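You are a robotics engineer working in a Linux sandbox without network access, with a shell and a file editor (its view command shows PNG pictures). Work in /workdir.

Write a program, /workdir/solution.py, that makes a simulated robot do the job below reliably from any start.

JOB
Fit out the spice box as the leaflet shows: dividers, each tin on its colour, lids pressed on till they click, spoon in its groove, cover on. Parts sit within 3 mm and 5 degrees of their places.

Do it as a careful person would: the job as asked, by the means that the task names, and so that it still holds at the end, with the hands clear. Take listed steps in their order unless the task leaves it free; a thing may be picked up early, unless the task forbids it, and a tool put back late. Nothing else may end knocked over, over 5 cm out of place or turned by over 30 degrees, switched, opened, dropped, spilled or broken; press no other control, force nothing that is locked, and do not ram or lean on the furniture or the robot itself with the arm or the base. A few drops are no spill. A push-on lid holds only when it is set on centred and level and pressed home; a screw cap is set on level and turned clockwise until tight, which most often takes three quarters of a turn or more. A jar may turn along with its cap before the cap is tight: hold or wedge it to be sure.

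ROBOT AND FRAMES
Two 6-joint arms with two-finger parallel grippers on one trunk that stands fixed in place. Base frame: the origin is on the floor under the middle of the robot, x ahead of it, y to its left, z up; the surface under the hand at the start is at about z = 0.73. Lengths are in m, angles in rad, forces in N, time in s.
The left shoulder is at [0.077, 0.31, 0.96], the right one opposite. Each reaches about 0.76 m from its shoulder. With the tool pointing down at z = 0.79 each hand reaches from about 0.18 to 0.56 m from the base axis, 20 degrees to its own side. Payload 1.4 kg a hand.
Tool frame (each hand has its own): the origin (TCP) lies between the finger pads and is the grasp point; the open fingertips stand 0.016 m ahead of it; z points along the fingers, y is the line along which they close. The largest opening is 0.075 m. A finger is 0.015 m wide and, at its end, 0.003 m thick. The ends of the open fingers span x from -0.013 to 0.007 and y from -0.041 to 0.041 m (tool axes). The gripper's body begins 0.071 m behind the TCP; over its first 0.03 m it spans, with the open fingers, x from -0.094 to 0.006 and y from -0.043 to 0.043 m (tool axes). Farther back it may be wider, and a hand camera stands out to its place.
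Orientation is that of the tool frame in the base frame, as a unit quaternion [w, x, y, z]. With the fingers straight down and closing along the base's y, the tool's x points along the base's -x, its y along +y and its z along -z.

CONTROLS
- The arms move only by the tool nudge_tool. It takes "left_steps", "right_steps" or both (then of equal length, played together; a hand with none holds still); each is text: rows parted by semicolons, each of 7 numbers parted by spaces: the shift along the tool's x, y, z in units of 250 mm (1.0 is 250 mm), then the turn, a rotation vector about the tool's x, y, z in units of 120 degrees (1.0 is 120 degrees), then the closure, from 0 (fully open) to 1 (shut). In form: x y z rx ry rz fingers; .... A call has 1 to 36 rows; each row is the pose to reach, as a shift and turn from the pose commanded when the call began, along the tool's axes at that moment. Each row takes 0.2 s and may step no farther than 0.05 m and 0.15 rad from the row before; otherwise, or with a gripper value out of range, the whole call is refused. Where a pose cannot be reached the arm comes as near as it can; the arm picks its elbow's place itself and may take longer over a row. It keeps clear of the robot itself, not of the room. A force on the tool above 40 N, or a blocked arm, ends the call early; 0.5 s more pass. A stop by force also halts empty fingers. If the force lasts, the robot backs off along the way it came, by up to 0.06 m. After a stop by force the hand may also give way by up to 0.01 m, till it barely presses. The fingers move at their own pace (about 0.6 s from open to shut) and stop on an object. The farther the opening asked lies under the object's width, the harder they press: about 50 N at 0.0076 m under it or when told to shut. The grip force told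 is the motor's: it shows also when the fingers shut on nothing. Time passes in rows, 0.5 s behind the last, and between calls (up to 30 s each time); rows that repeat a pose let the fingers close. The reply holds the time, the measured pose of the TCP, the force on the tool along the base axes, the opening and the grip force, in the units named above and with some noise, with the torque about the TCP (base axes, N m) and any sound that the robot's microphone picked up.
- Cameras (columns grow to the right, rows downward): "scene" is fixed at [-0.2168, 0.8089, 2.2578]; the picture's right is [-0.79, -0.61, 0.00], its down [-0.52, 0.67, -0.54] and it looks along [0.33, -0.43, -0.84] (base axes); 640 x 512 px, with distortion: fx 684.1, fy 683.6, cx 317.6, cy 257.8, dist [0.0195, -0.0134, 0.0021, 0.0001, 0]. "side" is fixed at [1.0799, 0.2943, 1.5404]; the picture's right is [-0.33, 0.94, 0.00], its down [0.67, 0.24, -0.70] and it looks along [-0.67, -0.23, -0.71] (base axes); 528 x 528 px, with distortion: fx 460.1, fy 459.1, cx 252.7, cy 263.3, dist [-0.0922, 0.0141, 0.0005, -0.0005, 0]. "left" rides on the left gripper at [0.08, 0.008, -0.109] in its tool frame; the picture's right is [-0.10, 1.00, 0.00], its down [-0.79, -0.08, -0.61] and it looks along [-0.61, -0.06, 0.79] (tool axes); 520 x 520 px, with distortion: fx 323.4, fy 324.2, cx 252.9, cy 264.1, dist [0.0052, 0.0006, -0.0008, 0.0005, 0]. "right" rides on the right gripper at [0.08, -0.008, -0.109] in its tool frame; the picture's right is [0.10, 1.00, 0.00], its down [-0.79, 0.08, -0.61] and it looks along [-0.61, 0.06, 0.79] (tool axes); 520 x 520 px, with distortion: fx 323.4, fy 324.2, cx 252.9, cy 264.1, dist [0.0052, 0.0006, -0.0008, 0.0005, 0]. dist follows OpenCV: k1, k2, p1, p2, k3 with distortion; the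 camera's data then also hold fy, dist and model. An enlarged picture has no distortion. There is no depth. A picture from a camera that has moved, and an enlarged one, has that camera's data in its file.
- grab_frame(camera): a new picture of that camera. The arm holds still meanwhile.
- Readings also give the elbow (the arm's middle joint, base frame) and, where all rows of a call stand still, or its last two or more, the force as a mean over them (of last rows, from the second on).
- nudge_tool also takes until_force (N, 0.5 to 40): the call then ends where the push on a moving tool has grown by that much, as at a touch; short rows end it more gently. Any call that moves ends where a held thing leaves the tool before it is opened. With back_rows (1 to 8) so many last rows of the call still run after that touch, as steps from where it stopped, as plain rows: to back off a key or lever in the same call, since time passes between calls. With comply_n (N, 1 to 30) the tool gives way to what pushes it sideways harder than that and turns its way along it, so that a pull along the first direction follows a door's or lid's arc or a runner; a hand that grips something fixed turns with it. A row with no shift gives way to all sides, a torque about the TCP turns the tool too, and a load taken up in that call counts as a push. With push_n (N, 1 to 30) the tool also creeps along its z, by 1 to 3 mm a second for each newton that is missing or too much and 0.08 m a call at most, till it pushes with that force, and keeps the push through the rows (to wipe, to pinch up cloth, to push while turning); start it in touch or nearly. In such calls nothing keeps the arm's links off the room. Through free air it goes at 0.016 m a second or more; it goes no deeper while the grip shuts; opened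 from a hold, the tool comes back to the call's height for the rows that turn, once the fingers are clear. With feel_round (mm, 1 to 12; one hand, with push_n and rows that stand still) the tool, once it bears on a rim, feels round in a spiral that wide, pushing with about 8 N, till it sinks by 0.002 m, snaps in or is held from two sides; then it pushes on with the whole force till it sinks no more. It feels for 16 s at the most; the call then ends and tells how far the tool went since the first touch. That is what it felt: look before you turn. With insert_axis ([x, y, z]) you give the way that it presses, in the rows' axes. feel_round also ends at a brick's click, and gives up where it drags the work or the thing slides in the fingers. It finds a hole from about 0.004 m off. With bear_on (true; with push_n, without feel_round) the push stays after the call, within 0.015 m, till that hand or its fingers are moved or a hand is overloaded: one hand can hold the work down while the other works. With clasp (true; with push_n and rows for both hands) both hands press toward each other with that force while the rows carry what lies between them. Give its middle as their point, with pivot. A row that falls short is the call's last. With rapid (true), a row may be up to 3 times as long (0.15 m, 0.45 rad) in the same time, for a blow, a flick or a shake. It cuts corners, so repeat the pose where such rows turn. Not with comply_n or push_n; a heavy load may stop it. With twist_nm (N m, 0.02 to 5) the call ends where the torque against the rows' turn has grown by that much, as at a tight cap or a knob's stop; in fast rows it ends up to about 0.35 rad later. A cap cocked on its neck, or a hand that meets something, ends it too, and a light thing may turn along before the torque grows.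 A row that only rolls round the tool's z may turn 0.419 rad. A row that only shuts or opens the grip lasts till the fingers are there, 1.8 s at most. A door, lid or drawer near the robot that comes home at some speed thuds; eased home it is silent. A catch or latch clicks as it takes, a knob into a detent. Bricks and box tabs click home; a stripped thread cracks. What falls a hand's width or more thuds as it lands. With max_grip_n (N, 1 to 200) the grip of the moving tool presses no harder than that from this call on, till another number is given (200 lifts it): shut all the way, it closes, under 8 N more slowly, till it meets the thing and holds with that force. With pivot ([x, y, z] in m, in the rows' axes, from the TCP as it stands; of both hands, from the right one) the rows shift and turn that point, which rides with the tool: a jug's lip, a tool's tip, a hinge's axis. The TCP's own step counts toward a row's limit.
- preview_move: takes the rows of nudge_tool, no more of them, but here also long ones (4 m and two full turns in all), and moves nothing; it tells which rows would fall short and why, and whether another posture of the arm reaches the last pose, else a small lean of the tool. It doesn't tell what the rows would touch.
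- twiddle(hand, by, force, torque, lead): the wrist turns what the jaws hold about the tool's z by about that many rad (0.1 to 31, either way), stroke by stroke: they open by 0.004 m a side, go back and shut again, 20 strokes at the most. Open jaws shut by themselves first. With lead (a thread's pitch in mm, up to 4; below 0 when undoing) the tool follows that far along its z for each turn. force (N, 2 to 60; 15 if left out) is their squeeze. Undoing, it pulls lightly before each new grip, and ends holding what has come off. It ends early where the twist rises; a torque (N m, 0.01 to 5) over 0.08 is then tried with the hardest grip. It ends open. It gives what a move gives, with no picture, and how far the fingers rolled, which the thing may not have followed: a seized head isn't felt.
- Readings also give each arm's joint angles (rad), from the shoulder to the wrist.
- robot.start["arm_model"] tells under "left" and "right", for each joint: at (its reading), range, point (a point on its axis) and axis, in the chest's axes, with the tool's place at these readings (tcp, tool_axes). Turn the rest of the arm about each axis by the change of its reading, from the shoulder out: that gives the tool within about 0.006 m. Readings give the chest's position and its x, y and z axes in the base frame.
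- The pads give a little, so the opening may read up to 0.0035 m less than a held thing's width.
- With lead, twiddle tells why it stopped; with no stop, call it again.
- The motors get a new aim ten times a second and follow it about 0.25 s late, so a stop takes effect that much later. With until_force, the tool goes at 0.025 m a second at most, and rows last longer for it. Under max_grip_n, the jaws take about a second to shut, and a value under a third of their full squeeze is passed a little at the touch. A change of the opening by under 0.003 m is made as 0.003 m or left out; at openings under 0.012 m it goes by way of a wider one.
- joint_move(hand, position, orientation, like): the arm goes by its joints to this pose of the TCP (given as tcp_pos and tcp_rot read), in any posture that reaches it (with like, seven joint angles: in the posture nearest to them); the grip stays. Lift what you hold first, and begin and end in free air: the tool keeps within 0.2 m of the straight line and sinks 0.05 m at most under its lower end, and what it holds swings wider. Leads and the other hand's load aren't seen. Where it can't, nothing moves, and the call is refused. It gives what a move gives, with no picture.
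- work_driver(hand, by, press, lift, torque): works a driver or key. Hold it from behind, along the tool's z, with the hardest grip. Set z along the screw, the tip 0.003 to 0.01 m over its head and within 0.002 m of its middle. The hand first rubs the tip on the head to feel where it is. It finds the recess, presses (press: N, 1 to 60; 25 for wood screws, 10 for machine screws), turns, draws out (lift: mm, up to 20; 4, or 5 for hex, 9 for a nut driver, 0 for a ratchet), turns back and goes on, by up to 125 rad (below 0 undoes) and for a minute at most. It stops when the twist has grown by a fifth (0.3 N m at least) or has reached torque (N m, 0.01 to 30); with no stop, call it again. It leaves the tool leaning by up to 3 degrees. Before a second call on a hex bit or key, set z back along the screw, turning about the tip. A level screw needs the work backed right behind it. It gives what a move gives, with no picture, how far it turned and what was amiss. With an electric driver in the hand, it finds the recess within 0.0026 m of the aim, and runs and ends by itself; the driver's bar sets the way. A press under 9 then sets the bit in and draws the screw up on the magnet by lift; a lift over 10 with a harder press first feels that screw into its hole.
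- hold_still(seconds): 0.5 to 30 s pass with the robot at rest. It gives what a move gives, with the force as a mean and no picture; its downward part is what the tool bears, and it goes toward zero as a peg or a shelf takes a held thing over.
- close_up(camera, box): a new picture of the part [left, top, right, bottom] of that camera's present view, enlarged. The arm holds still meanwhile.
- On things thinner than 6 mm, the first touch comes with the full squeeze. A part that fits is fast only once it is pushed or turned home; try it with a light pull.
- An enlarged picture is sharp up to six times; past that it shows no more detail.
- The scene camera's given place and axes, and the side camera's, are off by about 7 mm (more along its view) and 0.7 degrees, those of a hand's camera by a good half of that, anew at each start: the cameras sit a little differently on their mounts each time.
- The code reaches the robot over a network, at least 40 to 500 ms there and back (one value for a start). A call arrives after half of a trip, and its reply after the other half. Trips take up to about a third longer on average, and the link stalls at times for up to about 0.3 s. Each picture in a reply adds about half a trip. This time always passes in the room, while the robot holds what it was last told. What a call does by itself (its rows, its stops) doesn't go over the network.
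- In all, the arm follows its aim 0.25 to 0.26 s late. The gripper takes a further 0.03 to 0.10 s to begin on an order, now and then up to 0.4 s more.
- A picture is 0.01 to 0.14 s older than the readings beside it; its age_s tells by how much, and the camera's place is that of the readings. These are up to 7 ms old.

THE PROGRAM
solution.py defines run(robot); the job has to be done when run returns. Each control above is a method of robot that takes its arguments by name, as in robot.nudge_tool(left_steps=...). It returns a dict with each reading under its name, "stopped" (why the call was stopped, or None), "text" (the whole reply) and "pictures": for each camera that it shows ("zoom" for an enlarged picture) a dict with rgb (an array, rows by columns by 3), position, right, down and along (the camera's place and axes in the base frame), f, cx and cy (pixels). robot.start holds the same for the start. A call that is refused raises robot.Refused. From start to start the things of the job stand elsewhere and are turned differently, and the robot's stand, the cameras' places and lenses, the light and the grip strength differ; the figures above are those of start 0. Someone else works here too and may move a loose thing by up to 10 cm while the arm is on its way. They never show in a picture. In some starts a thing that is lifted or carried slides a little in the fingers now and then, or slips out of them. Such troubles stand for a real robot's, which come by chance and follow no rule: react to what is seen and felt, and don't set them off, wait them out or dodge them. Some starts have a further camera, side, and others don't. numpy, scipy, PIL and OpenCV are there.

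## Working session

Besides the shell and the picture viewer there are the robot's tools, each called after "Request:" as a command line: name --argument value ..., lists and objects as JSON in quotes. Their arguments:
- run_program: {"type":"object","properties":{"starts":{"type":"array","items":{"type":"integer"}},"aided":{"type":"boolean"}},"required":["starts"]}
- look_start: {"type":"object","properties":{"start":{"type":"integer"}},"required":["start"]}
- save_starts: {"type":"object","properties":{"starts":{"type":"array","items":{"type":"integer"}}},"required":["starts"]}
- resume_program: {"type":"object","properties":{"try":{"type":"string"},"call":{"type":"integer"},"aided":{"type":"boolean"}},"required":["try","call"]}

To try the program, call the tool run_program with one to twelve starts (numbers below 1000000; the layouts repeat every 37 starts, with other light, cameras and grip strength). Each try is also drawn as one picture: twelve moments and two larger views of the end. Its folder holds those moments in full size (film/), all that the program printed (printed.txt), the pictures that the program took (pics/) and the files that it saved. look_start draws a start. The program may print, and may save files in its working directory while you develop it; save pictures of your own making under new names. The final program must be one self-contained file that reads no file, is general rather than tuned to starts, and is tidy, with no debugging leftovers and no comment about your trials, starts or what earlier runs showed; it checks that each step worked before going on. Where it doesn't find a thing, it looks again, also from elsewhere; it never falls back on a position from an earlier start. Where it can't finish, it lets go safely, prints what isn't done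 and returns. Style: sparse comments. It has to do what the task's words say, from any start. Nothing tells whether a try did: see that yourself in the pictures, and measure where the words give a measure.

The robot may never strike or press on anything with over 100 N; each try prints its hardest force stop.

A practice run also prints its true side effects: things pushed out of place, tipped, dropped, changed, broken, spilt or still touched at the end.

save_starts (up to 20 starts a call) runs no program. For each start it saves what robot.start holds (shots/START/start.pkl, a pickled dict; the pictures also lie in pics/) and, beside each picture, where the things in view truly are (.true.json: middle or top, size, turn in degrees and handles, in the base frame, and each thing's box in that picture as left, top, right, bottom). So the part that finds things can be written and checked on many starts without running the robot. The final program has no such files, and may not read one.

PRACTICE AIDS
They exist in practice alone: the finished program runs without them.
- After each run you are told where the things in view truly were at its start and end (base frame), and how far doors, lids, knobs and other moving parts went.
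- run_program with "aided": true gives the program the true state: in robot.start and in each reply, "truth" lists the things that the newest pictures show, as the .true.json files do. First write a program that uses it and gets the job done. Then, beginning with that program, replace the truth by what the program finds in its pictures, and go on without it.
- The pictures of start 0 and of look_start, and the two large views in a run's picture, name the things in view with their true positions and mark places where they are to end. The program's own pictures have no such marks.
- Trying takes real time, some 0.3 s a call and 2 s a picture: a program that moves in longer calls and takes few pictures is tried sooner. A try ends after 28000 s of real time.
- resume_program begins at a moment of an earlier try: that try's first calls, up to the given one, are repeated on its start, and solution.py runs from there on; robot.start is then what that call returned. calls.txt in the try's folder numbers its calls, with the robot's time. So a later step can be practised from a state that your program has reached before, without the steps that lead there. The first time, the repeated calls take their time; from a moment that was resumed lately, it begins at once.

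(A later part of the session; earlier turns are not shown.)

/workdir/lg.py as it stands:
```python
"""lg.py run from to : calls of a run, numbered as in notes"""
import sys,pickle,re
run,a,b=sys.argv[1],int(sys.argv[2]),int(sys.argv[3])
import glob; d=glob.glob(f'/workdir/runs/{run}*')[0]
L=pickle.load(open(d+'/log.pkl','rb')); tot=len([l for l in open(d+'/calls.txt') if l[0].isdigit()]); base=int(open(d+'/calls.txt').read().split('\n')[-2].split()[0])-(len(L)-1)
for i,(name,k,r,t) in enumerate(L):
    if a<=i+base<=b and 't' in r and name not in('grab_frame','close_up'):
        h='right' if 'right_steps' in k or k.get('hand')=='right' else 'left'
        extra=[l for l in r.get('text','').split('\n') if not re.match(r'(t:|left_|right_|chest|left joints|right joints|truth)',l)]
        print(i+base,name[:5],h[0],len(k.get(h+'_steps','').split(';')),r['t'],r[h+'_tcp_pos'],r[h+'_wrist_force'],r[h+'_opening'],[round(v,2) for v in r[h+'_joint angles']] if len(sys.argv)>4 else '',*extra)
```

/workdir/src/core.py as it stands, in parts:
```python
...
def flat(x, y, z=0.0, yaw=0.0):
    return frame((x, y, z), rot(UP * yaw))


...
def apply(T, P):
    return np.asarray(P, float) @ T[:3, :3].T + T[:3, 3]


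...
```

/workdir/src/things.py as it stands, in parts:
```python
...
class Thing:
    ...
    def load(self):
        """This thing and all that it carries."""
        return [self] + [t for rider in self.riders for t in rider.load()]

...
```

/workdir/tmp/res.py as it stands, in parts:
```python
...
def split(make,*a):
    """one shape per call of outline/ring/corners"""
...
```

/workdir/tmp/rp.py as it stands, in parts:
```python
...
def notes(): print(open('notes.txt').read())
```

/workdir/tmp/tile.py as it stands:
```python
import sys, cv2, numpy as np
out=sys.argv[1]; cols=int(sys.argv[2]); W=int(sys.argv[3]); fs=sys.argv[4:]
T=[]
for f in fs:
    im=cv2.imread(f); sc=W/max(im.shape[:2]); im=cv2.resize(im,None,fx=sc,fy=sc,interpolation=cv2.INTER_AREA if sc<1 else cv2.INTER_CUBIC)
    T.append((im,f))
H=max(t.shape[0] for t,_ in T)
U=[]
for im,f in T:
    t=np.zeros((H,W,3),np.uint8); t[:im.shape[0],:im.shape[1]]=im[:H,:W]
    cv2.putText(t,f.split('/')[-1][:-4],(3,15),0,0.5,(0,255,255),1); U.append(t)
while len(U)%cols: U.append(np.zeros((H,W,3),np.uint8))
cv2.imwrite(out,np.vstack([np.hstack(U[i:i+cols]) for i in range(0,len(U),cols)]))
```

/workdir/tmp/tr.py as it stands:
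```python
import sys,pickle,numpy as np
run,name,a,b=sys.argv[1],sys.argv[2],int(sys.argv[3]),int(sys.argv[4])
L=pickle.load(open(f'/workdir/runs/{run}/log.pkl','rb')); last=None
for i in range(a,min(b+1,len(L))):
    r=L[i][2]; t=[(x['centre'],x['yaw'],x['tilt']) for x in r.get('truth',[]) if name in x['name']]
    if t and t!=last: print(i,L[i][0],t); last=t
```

```bash
cd /workdir; for s in 11 23 13; do echo == $s; grep -E -A7 "^spoon right rake" runs/046_start$s/notes.txt | grep -vE "guess|^--|peek|miss" | cut -c1-110 | awk '/^spoon right rake/{printf "\n%s |", $NF; next} /one|seen/{printf " %s %s %s z%s|",$3,$4,$5,$10; next} {printf " %s |", $0}' | cut -c1-250; echo; done
```

```text
== 11

604 | 9.3 3.8 -3.4 z| 10.9 3.8 -5.4 z-5.4| SHORT t: 1444.8 | TROUBLE stopped in row 22 (right hand): the force on the tool passed its limit at 44 N (the readings are from  |   sync right True [1.6 1.7 1.8 0.3 0.3 0.6] | spoon right relay cost 0.86 le
631 | 5.8 0.1 -0.5 z| 2.4 -0.8 0.1 z0.1| 2.7 0.2 -0.8 z-0.7|  down -0.1 [-4.8, -4.8, 14.8] |  trim 1 0.3 0.9 -10.2 0.1 | TROUBLE the fingers do not get to the spoon c 641 |
642 | 1.5 0.1 -0.6 z| -1.4 0.1 -0.5 z-1.1| 4.4 0.1 -0.7 z-1.8|  down 0.7 [-6.5, -6.1, 19.4] |  trim 1 -0.4 0.2 -13.7 -0.0 | TROUBLE the fingers do not get to the spoon c 652 | spoon right relay cost 0.24 lean 0 bend 1.13 1.44 t 1557.1 call 653 |
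670 | 5.6 1.2 -2.3 z| -1.9 1.4 2.9 z2.9| -3.4 -0.6 -0.9 z2.1|  down 0.7 [0.1, 0.1, 1.7] |  trim 2 -0.2 -0.4 0.8 0.1 |  grip 0.0076 59.1 |  draw lid of the yellow tin right cost 3.45 r 0.721 [ -56.3 -106.7    0. ] |
703 | 9.7 0.4 -2.9 z| 0.6 0.7 2.8 z2.8| -2.8 -0.6 -0.8 z2.1|  down 0.8 [-1.5, -0.3, 1.6] |  trim 2 -1.0 -0.5 -0.0 0.2 |  grip 0.0 45.4 | TROUBLE the spoon is not where it was c 715 |
720 | 2.8 -0.3 -1.2 z| -2.9 -0.5 1.7 z2.5| 8.9 0.2 -3.6 z-1.1|  down 4.1 [-5.1, -1.9, 1.7] |  trim 6 3.1 -2.2 -2.4 0.6 |  grip 0.0072 59.0 |  draw lid of the yellow tin right cost -1.24 r 0.671 [-109.4  -50.8    0. ] |
832 | -2.5 0.0 -3.5 z| -1.8 -0.2 -4.8 z-4.8| SHORT t: 2037.5 | TROUBLE stopped in row 21 (right hand): the force on the tool passed its limit at 43 N (the readings are from  |   sync right True [1.3 1.9 1.2 0.1 0.4 0.2] | spoon right relay cost 0.61 
857 | 4.0 -0.6 -2.2 z| 2.9 0.3 -2.2 z-2.2| SHORT t: 2108.9 | TROUBLE stopped in row 21 (right hand): the force on the tool passed its limit at 47 N (the readings are from  |   sync right True [0.3 1.2 0.2 0.2 0.2 0.4] |
866 | 4.6 -0.5 -1.7 z| -2.5 -0.7 1.4 z-0.8| 2.2 -0.2 -0.3 z-1.1|  down -0.5 [-10.5, -10.3, 24.0] |  trim 0 0.2 -0.5 -13.6 0.2 | TROUBLE the fingers do not get to the spoon c 875 | spoon right relay cost 0.05 lean 5 bend 1.32 1.36 t 2144.6 call 876 |
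891 |   sync right False [0.4 3.7 1.2 6.6 4.8 3.8] | SHORT t: 2199.9 | SHORT t: 2201.8 | 3.7 0.0 -4.0 z| 2.5 -0.2 -3.1 z-3.1| 2.8 1.2 0.8 z-2.4|  down 0.9 [-9.7, -3.6, 17.5] |
905 |   sync right False [0.9 3.1 2.  6.5 4.8 5. ] | 0.7 0.4 -2.2 z| -4.6 -0.2 0.2 z-2.2| -1.1 -1.5 1.1 z-1.1|  down -0.4 [-11.0, -3.5, 21.6] |  trim 3 0.2 0.7 -9.1 0.3 | TROUBLE the fingers do not get to the spoon c 918 |
924 | SHORT t: 2271.8 |   sync right True [0.  0.1 0.1 0.3 0.1 0.2] | SHORT t: 2274.9 | SHORT t: 2276.7 | 0.1 -1.6 -0.6 z| 0.8 -1.7 -1.0 z-2.2| SHORT t: 2278.8 |
955 | 3.1 0.4 -1.5 z| -3.0 1.0 2.8 z2.8| -3.1 -0.6 -1.6 z1.2|  down 1.4 [-0.1, 0.6, 2.1] |  trim 1 0.7 -1.0 -0.1 -0.0 |  grip 0.0076 58.6 |  draw lid of the red tin right cost 2.93 r 0.739 [ -58.6 -105.4    0. ] |
987 | 16.9 0.2 -6.1 z| 2.6 0.5 2.9 z2.9| -3.2 -0.9 -0.9 z2.1|  down 0.8 [-0.4, -0.3, 1.4] |  trim 6 0.4 -0.7 0.4 -0.2 |  grip 0.0 45.2 | TROUBLE the spoon is not where it was c 1003 |
1008 | 9.2 -1.9 -4.8 z| -4.2 -1.2 3.2 z3.2| -1.4 -0.4 -1.4 z1.8|  down 1.7 [-0.5, -1.1, 2.0] |  trim 1 -0.2 -0.2 0.0 0.2 |  grip 0.0072 59.2 |  draw lid of the red tin right cost -1.19 r 0.672 [-104.8   59.8    0. ] |

== 23

562 | -1.6 -1.7 2.5 z| -1.5 -1.0 2.5 z2.5| -5.7 0.4 -0.2 z2.3|  down -0.5 [-0.5, -0.7, 2.0] |  trim 5 0.9 0.4 1.1 0.1 |  grip 0.0 43.5 | TROUBLE the spoon is not where it was c 578 |
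583 | -0.6 -0.3 1.6 z| -2.7 -0.1 2.5 z2.5| -2.2 0.5 -0.7 z1.8|  down -0.1 [-0.1, 0.2, 2.5] |  trim 4 1.0 0.3 0.9 -0.0 |  grip 0.0 43.4 | TROUBLE the spoon is not where it was c 597 |
602 | 1.6 0.4 1.1 z| -1.7 0.5 2.3 z2.3| -4.0 0.7 -0.1 z2.1|  down -1.4 [-2.7, -4.6, 2.4] |  trim 6 0.8 1.7 -0.5 0.1 |  grip 0.0 43.3 | TROUBLE the spoon is not where it was c 618 |
623 | -0.3 -0.6 1.4 z| -2.3 -0.1 2.3 z2.3| -2.8 0.5 -0.4 z1.9|  down -0.1 [-0.1, -0.6, 2.3] |  trim 2 0.8 0.5 1.4 -0.2 |  grip 0.0 43.0 | TROUBLE the spoon is not where it was c 635 |
656 |   sync right False [5.1 0.7 2.  1.5 2.1 1.7] | 0.0 0.0 0.0 z| 2.0 1.4 -0.7 z-0.7| 0.0 0.0 0.0 z-0.7| TROUBLE the spoon is not where it was c 665 |
670 | 3.6 1.1 -1.0 z| 1.1 1.6 0.6 z0.6| -0.7 -0.3 -0.5 z0.1|  down -1.0 [-5.8, -3.3, 12.6] |  trim 1 0.4 0.2 -6.4 -0.0 |  grip 0.0074 56.2 |  draw lid of the purple tin right cost 5.29 r 0.731 [-29.3 -92.5   0. ] |
705 | 7.0 1.2 -1.8 z| 1.6 1.1 -0.4 z-0.4| 0.6 -0.2 0.9 z0.5|  down -0.5 [-3.3, -2.5, 8.4] |  trim 4 0.1 0.3 -4.5 0.1 |  grip 0.0076 56.2 |  draw lid of the purple tin right cost 0.24 r 0.701 [-80.9  89.5   0. ] |
742 | 7.8 -0.4 -3.5 z| -1.3 -0.5 0.6 z0.6| 9.4 -0.1 -2.4 z-1.7|  down 1.7 [-9.5, -4.9, 16.1] |  trim 2 -0.8 -0.4 -16.7 0.3 | TROUBLE the fingers do not get to the spoon c 753 |
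754 | -2.7 0.2 -0.4 z| -9.1 0.6 2.0 z0.3| -0.1 -0.7 1.0 z1.2|  down -0.7 [-0.5, -0.8, 3.3] |  trim 2 -0.3 0.9 0.6 0.0 |  grip 0.0076 55.7 |  draw lid of the purple tin right cost -2.73 r 0.621 [-104.9   59.5    0. ] |

== 13

627 | 3.5 0.5 -1.3 z| 2.6 0.6 -1.2 z-1.2| -1.3 -0.1 -0.0 z-1.2|  down -0.7 [-6.1, -8.0, 16.3] |  trim 2 0.4 0.6 -7.4 0.0 |  grip 0.0074 54.4 |  draw lid of the green tin right cost 6.36 r 0.744 [  -0.6 -123.2    0. ] |
663 | 2.2 1.0 -0.9 z| -0.4 0.7 0.6 z0.6| 0.3 0.6 -0.7 z-0.1|  down -0.5 [0.1, -1.0, 2.6] |  trim 2 -0.0 0.7 1.1 0.2 |  grip 0.0074 54.1 |  draw lid of the green tin right cost 1.39 r 0.711 [ -58.7 -105.4    0. ] |
697 | 2.1 -0.1 -0.5 z| 5.0 0.3 -2.9 z-2.9| -0.0 0.9 0.3 z-2.7|  down 0.7 [-10.2, -11.0, 29.8] |  trim 2 -0.4 -1.1 -15.9 -0.2 | TROUBLE the fingers do not get to the spoon c 708 |
709 | 4.3 -0.0 -2.0 z| -5.3 -1.2 3.8 z1.2| 0.4 0.0 -1.0 z0.2|  down -0.5 [1.0, -1.0, 2.2] |  trim 2 0.6 0.5 0.3 0.3 |  grip 0.0074 54.5 |  draw lid of the green tin right cost -1.77 r 0.653 [-100.8  -66.2    0. ] |
```

```bash
cd /workdir; ./py lg.py 046_start11 604 613 j | cut -c1-200; ./py lg.py 046_start23 568 578 j | cut -c1-200; ./py tmp/tr.py runs/046_start23 spoon 560 600;  ./py tmp/tile.py tmp/o.png 3 500 runs/046_start23/d057*.png runs/046_start11/d06[0134]*.png; ls runs/046_start23/d057*.png runs/046_start11/d06[0134]*.png
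```

```text
604 nudge l 13 1416.5 [0.3957, -0.0986, 0.8233] [1.2, -1.0, -2.7] 0.0198 [0.91, 0.9, 0.0, 1.15, 0.77, 1.89, 0.89]
605 nudge l 22 1427.3 [0.2696, 0.4374, 0.9962] [2.1, 1.0, 1.9] 0.0198 [-0.53, -0.04, 0.0, 1.78, 1.28, 1.52, -0.49]
606 nudge r 14 1431.5 [0.3434, -0.0445, 0.8349] [-0.3, 1.3, 2.6] 0.0198 [0.86, 0.31, 0.0, 2.15, 0.23, 2.05, 0.79]
608 nudge r 9 1435.0 [0.3418, -0.1435, 0.8303] [1.6, 3.6, -2.0] 0.0198 [0.62, 0.08, 0.0, 2.48, 0.04, 1.94, 0.58]
610 nudge r 6 1437.8 [0.34, -0.0939, 0.8003] [-2.0, -3.1, 3.4] 0.0198 [0.76, 0.28, 0.0, 2.38, -0.02, 2.0, 0.68]
612 nudge r 22 1444.8 [0.3512, -0.0888, 0.7407] [-3.1, 0.3, 3.2] 0.0198 [0.77, 0.54, 0.0, 2.37, -0.29, 2.05, 0.69] stops so far: 1, the hardest at 44 N stopped in row 22 (right hand): the force on the
613 nudge r 21 1450.0 [0.3503, -0.0909, 0.8405] [0.4, -0.7, -3.9] 0.0198 [0.77, 0.2, 0.0, 2.29, 0.14, 2.05, 0.69] stops so far: 1, the hardest at 44 N
568 nudge r 6 1046.9 [0.4134, -0.09, 0.8033] [-4.3, -4.5, 1.1] 0.0199 [0.7, 0.78, 0.0, 1.49, 1.02, 2.23, 1.79]
570 nudge r 21 1051.9 [0.41, -0.0926, 0.7484] [-0.5, -0.7, 2.0] 0.0199 [0.7, 0.89, 0.0, 1.54, 0.88, 2.22, 1.79]
572 nudge r 2 1053.0 [0.4079, -0.0905, 0.7459] [-3.8, -3.9, 4.0] 0.0199 [0.7, 0.9, 0.0, 1.54, 0.88, 2.21, 1.78]
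573 nudge r 2 1054.0 [0.4082, -0.0919, 0.7467] [0.3, 0.9, -1.2] 0.02 [0.7, 0.89, 0.0, 1.54, 0.87, 2.2, 1.78]
574 nudge r 2 1055.0 [0.4047, -0.0894, 0.7482] [3.2, 3.2, -2.9] 0.0199 [0.7, 0.89, 0.0, 1.54, 0.88, 2.18, 1.76]
575 nudge r 2 1055.9 [0.4068, -0.0873, 0.7477] [2.9, 4.1, -1.7] 0.0199 [0.7, 0.89, 0.0, 1.54, 0.87, 2.18, 1.77]
576 nudge r 2 1056.9 [0.4063, -0.0889, 0.7481] [3.7, 3.7, -2.0] 0.0199 [0.7, 0.89, 0.0, 1.54, 0.87, 2.19, 1.78]
577 nudge r 2 1058.0 [0.4057, -0.0904, 0.7484] [0.5, 1.7, -1.5] 0.0 [0.7, 0.89, 0.0, 1.54, 0.88, 2.19, 1.78]
578 nudge r 2 1059.2 [0.4048, -0.0914, 0.7487] [3.5, 4.2, -2.1] 0.02 [0.7, 0.88, 0.0, 1.55, 0.88, 2.19, 1.78]
runs/046_start11/d0611.png
runs/046_start11/d0637.png
runs/046_start11/d0639.png
runs/046_start11/d0648.png
runs/046_start23/d0571.pngTraceback (most recent call last):
  File "/workdir/tmp/tr.py", line 3, in <module>
    L=pickle.load(open(f'/workdir/runs/{run}/log.pkl','rb')); last=None
                  ~~~~^^^^^^^^^^^^^^^^^^^^^^^^^^^^^^^^^^^^^
FileNotFoundError: [Errno 2] No such file or directory: '/workdir/runs/runs/046_start23/log.pkl'
```

View /workdir/tmp/o.png

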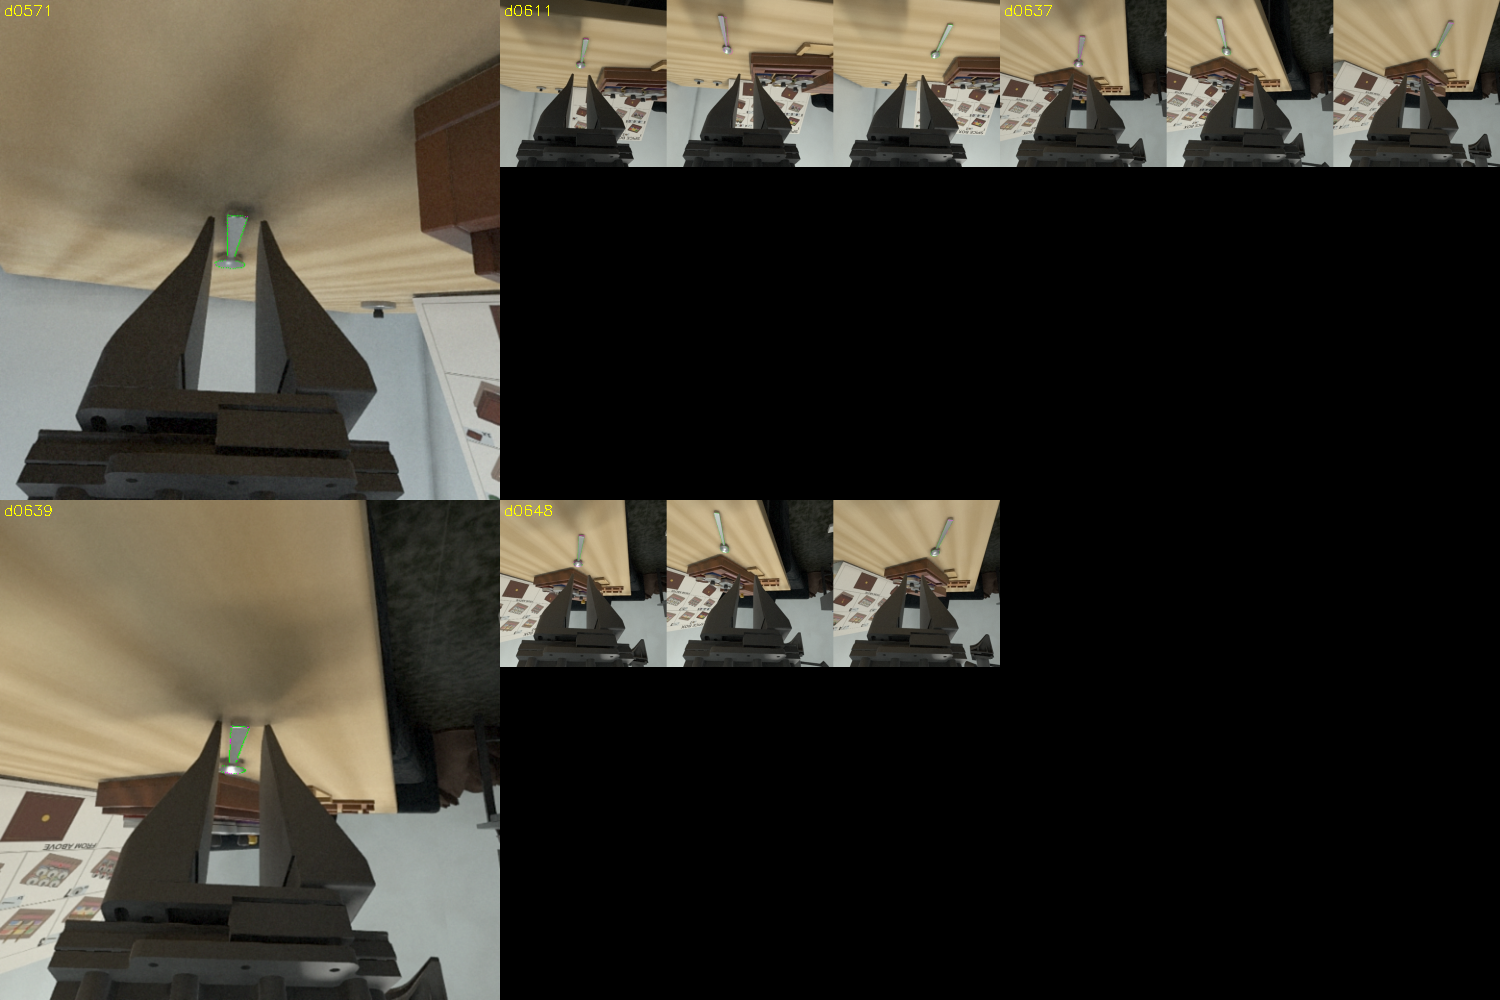

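```bash
cd /workdir; grep -n -B12 -A14 "black tin is not where" runs/046_start23/notes.txt | cut -c1-140; ./py tmp/tr.py 046_start23 lid 485 502 | tail -12; for s in 0 3 6 12 14 1; do echo == $s; grep -E "cost|TROUBLE|find|DROP|STOPPED" runs/046_start$s/notes.txt | sed -E 's/ bend.* call/ c/; s/lid of the/lid/; s/TROUBLE the/!/; s/ cost//' | grep -A40 DROP | cut -c1-70 | awk '/DROP/{printf "\n%s: ",$0; n=0; next} /^--/{next} n++<9{printf "%s; ",$0}'; echo; done
```

```text
203-  obs -2.0 -1.1 -0.2 0.3 -0.6 0.3 | 0.92/123 0.1 -0.4 0.5 -0.8 -0.5 0.1 | 0.69/476 -0.0 -0.0 0.0 -0.0 -0.0 0.0 0.85/344 -0.0 0.0 -0.0 0.
204-  obs -0.2 0.7 0.2 0.3 0.0 0.2 | 0.81/109 0.2 -0.5 0.6 -0.6 -0.8 0.1 | 0.74/502 -0.4 0.7 0.4 -0.1 0.1 -0.1 0.83/343 0.5 -0.1 0.0 -0.1 0.
205-  rests -0.4 0.9 -0.1 0.6 -1.1 0.1 | 0.78/150 | 0.74/508 -0.1 0.0 0.4 -0.1 0.1 -0.0 0.86/467 -0.5 0.1 1.1 -0.1 0.0 -0.0 c 476
206-   self/others 0.82/158:0.8,0.5 0.87/154:-0.4,-1.0 0.86/147:-0.4,-1.7 0.80/85:-1.2,-0.5 0.98/218:0.9,-0.5 0.96/214:0.0,-0.7
207-lid of the black tin right relay cost 1.90 lean 40 bend 0.64 1.43 t 851.1 call 477
208- seen 0.98/91 -1.7 -1.9 -1.6 0.0 -0.0 0.0 z -1.7 c 480
209- seen 0.88/72 -0.3 2.9 0.6 0.0 -0.1 -0.0 z -1.1 c 482
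210- down -0.8 [-0.3, 0.5, 2.8]
211- trim 5 -0.8 -0.3 0.9 -0.3
212- grip 0.0134 56.2
213-lid of the black tin left final cost 0.43 lean 5 bend 1.55 0.95 t 889.2 call 493
214- seen 0.29/28 -2.8 -11.6 -0.4 -0.0 -0.0 0.0 z -0.4 c 496
215:TROUBLE the lid of the black tin is not where it was c 496
216-   guess 0.70 0.63 gap 10 [360.8 149.6   8.4] tilt 15 1.00/101 0.97/97
217-   guess 0.70 0.63 gap 10 [360.8 149.5   8.3] tilt 15 1.00/101 0.97/97
218-   guess 0.70 0.64 gap 10 [361.5 149.4   8.1] tilt 14 1.00/101 1.00/100
219-   guess 0.97 0.87 gap 9 [361.3 149.4   8.2] tilt 16 1.00/101 0.97/98
220-   guess 0.95 0.83 gap 9 [361.5 149.3   8.1] tilt 16 1.00/100 0.92/93
221-   guess 0.95 0.84 gap 9 [361.6 149.3   7.9] tilt 16 1.00/101 0.94/94
222- find lid of the black tin 0 2 0.46 0.87 True c 501
223-lid of the black tin left final cost 0.65 lean 5 bend 1.89 0.95 t 907.3 call 501
224- seen 0.96/97 2.9 -0.0 -3.4 3.3 1.7 0.0 z 5.5 c 503
225- seen 0.91/72 0.3 -0.8 -0.4 -0.8 0.1 -0.0 z 5.2 c 505
226- down -0.6 [-0.6, 1.2, 5.5]
227- trim 0 -0.6 0.2 -2.5 -0.2
228- grip 0.0133 55.6
229-  obs 0.6 -2.7 41.6 -0.6 -1.6 0.4 | 0.53/69 -0.1 -0.0 -0.1 -0.7 -1.3 0.0 | 0.82/454 -1.5 0.7 0.5 -0.5 0.1 0.0 0.67/433 3.0 2.9 1.6 0.1 -
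485 nudge_tool [([0.452, 0.082, 0.787], 31.0, 0), ([0.658, 0.043, 0.742], 86.0, 0), ([0.791, -0.277, 0.742], 33.0, 0), ([0.511, 0.142, 0.787], -123.0, 0)]
== 0

DROP purple tin c 337: ! left hand has lost its hold c 338;  find purple tin 0 2 0.00 0.46 True c 343; purple tin left final 3.41 lean 30 c 343; lid yellow tin right relay 0.03 lean 5 c 367; lid yellow tin left final 0.83 lean 20 c 378; lid yellow tin left inside 1.04 lean 25 c 412; lid purple tin left final 0.61 lean 20 c 431; lid blue tin right relay 0.07 lean 10 c 467; lid blue tin left final 0.37 lean 5 c 478; 
DROP lid black tin c 535: ! left hand has lost its hold c 536;  find lid black tin 0 2 0.80 0.81 False c 541; lid black tin left final 0.96 lean 25 c 541; lid red tin right relay 0.41 lean 25 c 571; lid red tin left final 1.02 lean 25 c 583; lid blue tin left inside 0.57 lean 15 c 620; lid green tin right relay 1.67 lean 40 c 635; lid green tin left final 0.69 lean 20 c 647; 
DROP lid green tin c 658: ! left hand has lost its hold c 659;  find lid green tin 0 2 0.95 0.89 False c 664; lid green tin left final 0.69 lean 20 c 664; spoon left final 0.35 lean 0 c 711; 
DROP spoon c 723: ! left hand has lost its hold c 724;  find spoon 0 2 0.00 0.93 True c 730; spoon left inside 0.80 lean 5 c 730; ! spoon is not where it was c 736;  find spoon 0 2 0.00 0.92 True c 741; spoon left inside 1.77 lean 10 c 741; cover left final 0.45 lean 0 c 759; 
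== 3

DROP lid blue tin c 367: ! right hand has lost its hold c 368;  find lid blue tin 0 2 0.92 0.88 False c 373; lid blue tin right final 0.70 lean 20 c 373; lid black tin right final 1.35 lean 25 c 405; lid red tin right final 1.52 lean 30 c 434; 
DROP lid red tin c 441: ! right hand has lost its hold c 442;  find lid red tin 0 2 0.00 0.27 True c 448; spoon left relay 0.37 lean 20 c 448; spoon right rake 0.99 lean 40 c 463; TROUBLE stopped in row 21 (right hand): the force on the tool passed i; spoon right rake 2.10 lean 40 c 473; ! fingers do not get to the spoon c 482; spoon right relay 0.01 lean 0 c 483; spoon right rake 1.00 lean 40 c 499; 
DROP spoon c 538: ! right hand has lost its hold c 539;  find spoon 0 2 0.89 0.85 False c 544; spoon right rake 1.12 lean 40 c 544;  draw lid red tin right -3.93 r 0.547 [ -33.5 -115.9    0. ]; ! lid red tin is not where it was c 560;  find lid red tin 0 2 0.00 0.28 True c 569; lid red tin right final 3.03 lean 30 c 569; ! lid red tin is not where it was c 571;  find lid red tin 0 2 0.22 0.30 True c 576; 
DROP lid yellow tin c 627: ! right hand has lost its hold c 628;  find lid yellow tin 0 2 0.90 0.82 False c 633; lid yellow tin right relay 0.58 lean 30 c 633; lid yellow tin left final 0.45 lean 5 c 644; lid purple tin right relay 0.76 lean 30 c 694; 
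DROP lid purple tin c 702: ! right hand has lost its hold c 703;  find lid purple tin 0 2 0.34 0.30 True c 708; lid purple tin left final 0.94 lean 20 c 708; TROUBLE a finger stands on something beside the lid purple tin c 713; lid purple tin left final 1.67 lean 25 c 714; TROUBLE a finger stands on something beside the lid purple tin c 718; lid purple tin right relay 0.27 lean 10 c 719; TROUBLE a finger stands on something beside the lid purple tin c 724; lid purple tin left final 2.04 lean 25 c 725; 
DROP lid green tin c 841: ! left hand has lost its hold c 842;  find lid green tin 0 2 0.00 0.82 True c 847; lid green tin left final 0.45 lean 10 c 847; spoon left final 1.03 lean 5 c 885; ! spoon is not where it was c 897;  find spoon 0 2 0.87 0.81 True c 903; spoon left final 1.39 lean 0 c 903; cover left final 0.49 lean 10 c 936; 
== 6

DROP green tin c 223: ! right hand has lost its hold c 224;  find green tin 0 2 0.00 0.00 False c 229;  find green tin 1 4 0.00 0.00 False c 234;  find green tin 2 6 0.00 0.00 False c 238;  find green tin 3 8 0.40 0.32 False c 242; green tin right relay 0.01 lean 0 c 242; green tin left final 0.49 lean 15 c 253; blue tin left final 0.31 lean 10 c 279; black tin right relay 0.04 lean 5 c 304; 
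DROP black tin c 332: ! left hand has lost its hold c 333;  find black tin 0 2 0.00 0.25 True c 338; black tin left final 1.61 lean 15 c 338; ! black tin is not where it was c 342;  find black tin 0 2 0.00 0.39 True c 347; black tin left final 1.49 lean 10 c 347; blue tin left inside 0.31 lean 10 c 373; purple tin right relay 0.02 lean 5 c 399; purple tin left final 0.20 lean 5 c 410; 
DROP lid blue tin c 444: ! right hand has lost its hold c 445;  find lid blue tin 0 2 0.87 0.86 False c 450; lid blue tin right final 0.68 lean 20 c 450; lid purple tin left final 0.74 lean 20 c 481; 
DROP lid purple tin c 489: ! left hand has lost its hold c 490;  find lid purple tin 0 2 0.00 0.67 True c 495; lid purple tin left final 0.20 lean 5 c 495; lid red tin right final 1.18 lean 25 c 529; lid green tin right relay 0.23 lean 20 c 565; lid green tin left final 0.42 lean 5 c 575; ! lid green tin is not where it was c 578;  find lid green tin 0 2 0.48 0.90 True c 583; lid green tin left final 0.65 lean 15 c 583; 
DROP lid green tin c 590: ! left hand has lost its hold c 591;  find lid green tin 0 2 0.00 0.24 True c 596; lid green tin left final 2.40 lean 30 c 596; ! lid green tin is not where it was c 598;  find lid green tin 0 2 0.00 0.00 False c 603;  find lid green tin 1 4 0.00 0.00 False c 607;  find lid green tin 2 6 0.00 0.28 True c 611; spoon right relay 0.29 lean 15 c 611; spoon left rake 2.08 lean 40 c 630; 
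DROP spoon c 665: ! left hand has lost its hold c 666;  find spoon 0 2 0.00 0.00 False c 671;  find spoon 1 4 0.23 0.00 False c 675;  find spoon 2 6 0.54 0.54 False c 679; lid green tin left relay 2.95 lean 45 c 679; ! lid green tin is not where it was c 681;  find lid green tin 0 2 0.00 0.00 False c 686;  find lid green tin 1 4 0.00 0.00 False c 690;  find lid green tin 2 6 0.00 0.23 True c 694; 
DROP lid black tin c 809: ! right hand has lost its hold c 810;  find lid black tin 0 2 0.89 0.63 False c 815; lid black tin left final 0.66 lean 20 c 815; lid purple tin left inside 0.28 lean 5 c 861; lid black tin left inside 0.37 lean 10 c 892; lid yellow tin right relay 0.23 lean 20 c 911; lid yellow tin left final 0.55 lean 10 c 924; 
DROP lid yellow tin c 935: ! left hand has lost its hold c 936;  find lid yellow tin 0 2 0.00 0.32 True c 941;  find spoon 0 2 0.00 0.00 False c 945;  find spoon 1 4 0.27 0.00 False c 949;  find spoon 2 6 0.21 0.00 False c 953;  find spoon 3 8 0.20 0.00 False c 957;  find spoon 4 10 0.20 0.00 False c 961;  find spoon 5 12 0.00 0.24 True c 966; ! lid yellow tin is out of reach c 966; 
DROP cover c 1128: ! left hand has lost its hold c 1129; 
== 12

DROP yellow tin c 202: ! left hand has lost its hold c 203;  find yellow tin 0 2 0.56 0.51 False c 208; yellow tin left final 0.04 lean 0 c 208; green tin right relay 0.03 lean 5 c 241; green tin left final 0.16 lean 10 c 252; blue tin right relay 0.03 lean 5 c 277; blue tin left final 0.15 lean 5 c 289; black tin left final 0.57 lean 20 c 316; purple tin right relay 0.03 lean 5 c 348; 
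DROP purple tin c 356: ! right hand has lost its hold c 357;  find purple tin 0 2 0.00 0.37 True c 362; purple tin left relay 1.49 lean 60 c 362; purple tin left final 0.18 lean 5 c 375; ! purple tin is not where it was c 377;  find purple tin 0 2 0.70 0.58 True c 382; purple tin left final 0.28 lean 5 c 382; lid red tin right final 0.81 lean 20 c 408; 
DROP lid red tin c 419: ! right hand has lost its hold c 420; lid black tin left final 0.11 lean 0 c 421; 
DROP lid black tin c 431: ! left hand has lost its hold c 432;  find lid black tin 0 2 0.94 0.90 False c 437; lid black tin left final 0.09 lean 0 c 437; lid purple tin left final 0.19 lean 5 c 476; lid green tin left final 0.91 lean 25 c 517; 
DROP lid green tin c 531: ! left hand has lost its hold c 532;  find lid green tin 0 2 0.93 0.80 False c 538; lid green tin left final 0.27 lean 10 c 538;  find lid red tin 0 2 0.00 0.00 False c 587;  find lid red tin 1 4 0.90 0.90 False c 591; lid red tin right final 0.81 lean 20 c 591; lid yellow tin right relay 0.20 lean 15 c 624; lid yellow tin left final 0.10 lean 0 c 635; lid blue tin right final 1.65 lean 30 c 671; 
DROP spoon c 745: ! left hand has lost its hold c 746;  find spoon 0 2 0.91 0.84 False c 752; spoon left final 0.27 lean 0 c 752; spoon left inside 0.17 lean 5 c 780; spoon left inside 0.27 lean 0 c 796; ! spoon is not where it was c 802;  find spoon 0 2 0.00 0.85 True c 808; spoon left inside 1.33 lean 0 c 808; ! spoon is not where it was c 815; 
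DROP cover c 877: ! left hand has lost its hold c 878; 
== 14

DROP yellow tin c 215: ! left hand has lost its hold c 216;  find yellow tin 0 2 0.00 0.36 True c 221; yellow tin left final 1.59 lean 15 c 221; green tin right relay 0.38 lean 25 c 263; green tin left final 0.67 lean 20 c 279; 
DROP green tin c 287: ! left hand has lost its hold c 288;  find green tin 0 2 0.00 0.30 True c 293; ! green tin is out of reach c 293;  find green tin 0 2 0.00 0.36 True c 297; ! green tin is out of reach c 297;  find green tin 0 2 0.00 0.34 True c 301; ! green tin is out of reach c 301;  find green tin 0 2 0.00 0.35 True c 305; ! green tin is out of reach c 305; 
== 1

DROP purple tin c 287: ! left hand has lost its hold c 288;  find purple tin 0 2 0.00 0.31 True c 293; purple tin right relay 1.56 lean 60 c 293; purple tin left final 0.39 lean 15 c 304; ! purple tin is not where it was c 307;  find purple tin 0 2 0.66 0.53 False c 313; purple tin left final 0.43 lean 15 c 313; lid green tin right final 1.26 lean 25 c 338; 
DROP lid green tin c 352: ! right hand has lost its hold c 353; lid blue tin right final 0.51 lean 10 c 354; 
DROP lid blue tin c 362: ! right hand has lost its hold c 363;  find lid blue tin 0 2 0.00 0.00 False c 369;  find lid blue tin 1 4 0.24 0.00 False c 373;  find lid blue tin 2 6 0.24 0.25 True c 377; lid blue tin left final 2.59 lean 30 c 377; ! lid blue tin is not where it was c 379;  find lid blue tin 0 2 0.00 0.00 False c 384;  find lid blue tin 1 4 0.21 0.00 False c 388;  find lid blue tin 2 6 0.00 0.25 True c 392; 
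DROP lid red tin c 562: ! right hand has lost its hold c 563;  find lid red tin 0 2 0.92 0.87 False c 568; lid red tin right final 0.26 lean 0 c 568; lid purple tin left final 0.65 lean 20 c 603; 
DROP lid purple tin c 611: ! left hand has lost its hold c 612;  find lid purple tin 0 2 0.80 0.80 False c 617; lid purple tin left final 0.58 lean 15 c 617;  find lid green tin 0 2 0.00 0.29 True c 652; lid green tin left final 4.46 lean 10 c 652; ! lid green tin is not where it was c 657;  find lid green tin 0 2 0.00 0.46 True c 664; lid green tin left final 5.44 lean 15 c 664; ! lid green tin is not where it was c 672; 
DROP spoon c 948: ! left hand has lost its hold c 949;  find spoon 0 2 0.67 0.79 True c 955; spoon right relay 6.34 lean 46 c 955; ! fingers do not get to the spoon c 968; ! spoon is out of reach c 970;  find spoon 0 2 0.75 0.83 False c 975; spoon right relay 6.24 lean 46 c 975; ! fingers do not get to the spoon c 989; ! spoon is out of reach c 991; 
DROP cover c 1086: ! left hand has lost its hold c 1087; 
```

```bash
cd /workdir; cat > tmp/dr.py <<'E'
"""dr.py RUN: the true rest pose after each drop, and crops of the thing"""
from tmp.h3 import *
import re
ims=[]
for d in sorted(glob.glob(f'/workdir/runs/{sys.argv[1]}_start*')):
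    L=pickle.load(open(d+'/log.pkl','rb'))
    for name,c in re.findall(r'DROP (.*) c (\d+)',open(d+'/notes.txt').read()):
        c=int(c); key='tin lid' if name.startswith('lid') else NAMES.get(name.split()[0],name)
        seen={}
        for l in L[c+2:c+25]:
            if l[0]=='grab_frame':
                for t in l[2].get('truth',[]):
                    if key in t['name'] and (key!='tin lid' or t['tilt']>2 or abs(t['centre'][2]-.742)>.001 and abs(t['centre'][2]-.787)>.001): seen.setdefault(0 if key!='tin lid' else tuple(np.round(t['centre'],2)),t)
        box=[t for l in L[:c] for t in l[2].get('truth',[]) if t['name']=='spice box'][-1]; B=flat(*box['centre'][:2],TABLE,np.radians(box['yaw']))@flat(0,.01825)
        print(os.path.basename(d),c,name,[(np.round(apply(inv(B),t['centre'])*1e3).astype(int).tolist(),t['tilt']) for t in seen.values()][:3])
E
./py tmp/dr.py 046
```

```text
046_start0 337 purple tin [([-60, -26, 40], 41)]
046_start0 535 lid of the black tin [([-2, -33, 100], 1), ([3, -33, 67], 4), ([2, -32, 61], 4)]
046_start0 658 lid of the green tin [([-60, 26, 98], 1), ([-58, 23, 65], 2)]
046_start0 723 spoon [([1, -81, 33], 0)]
046_start1 287 purple tin [([84, 132, 24], 90)]
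046_start1 352 lid of the green tin [([-108, 129, 13], 144), ([99, 297, 13], 144)]
046_start1 362 lid of the blue tin [([99, 297, 13], 144), ([-108, 129, 13], 144)]
046_start1 562 lid of the red tin [([99, 297, 13], 144), ([-106, 121, 13], 144), ([62, 34, 99], 0)]
046_start1 611 lid of the purple tin [([99, 297, 13], 144), ([-106, 121, 13], 144), ([-57, -36, 101], 1)]
046_start1 948 spoon [([67, -117, 3], 0)]
046_start1 1086 cover [([26, -85, 69], 21)]
046_start12 202 yellow tin [([99, 174, 21], 0)]
046_start12 356 purple tin [([48, 242, 23], 90)]
046_start12 419 lid of the red tin []
046_start12 431 lid of the black tin [([0, -29, 100], 0), ([0, -31, 69], 5), ([2, -32, 60], 4)]
046_start12 531 lid of the green tin [([-65, 30, 99], 1), ([-59, 28, 69], 5)]
046_start12 745 spoon [([139, 119, 3], 0)]
046_start12 877 cover [([-55, -188, 56], 13)]
046_start14 215 yellow tin [([1, 28, 41], 40)]
046_start14 287 green tin [([1, -28, 33], 90)]
046_start3 367 lid of the blue tin [([61, -32, 100], 1), ([60, -33, 69], 4), ([61, -32, 61], 4)]
046_start3 441 lid of the red tin [([113, 38, 15], 138)]
046_start3 538 spoon [([153, -164, 3], 0)]
046_start3 627 lid of the yellow tin [([113, 38, 15], 138)]
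046_start3 702 lid of the purple tin [([140, 21, 23], 28), ([149, 26, 23], 29)]
046_start3 841 lid of the green tin []
046_start6 223 green tin [([403, -117, 21], 0)]
046_start6 332 black tin [([1, -29, 41], 41)]
046_start6 444 lid of the blue tin [([65, -31, 101], 1), ([65, -33, 68], 4), ([62, -29, 62], 3)]
046_start6 489 lid of the purple tin [([-24, -31, 64], 0), ([-62, -30, 95], 1), ([-59, -32, 70], 4)]
046_start6 590 lid of the green tin [([1, -133, 13], 144)]
046_start6 665 spoon [([-15, 13, 55], 0)]
046_start6 809 lid of the black tin [([-2, -129, 13], 144)]
046_start6 935 lid of the yellow tin [([11, 7, 66], 4), ([-2, -129, 13], 144)]
046_start6 1128 cover [([-72, -53, 68], 15)]
```

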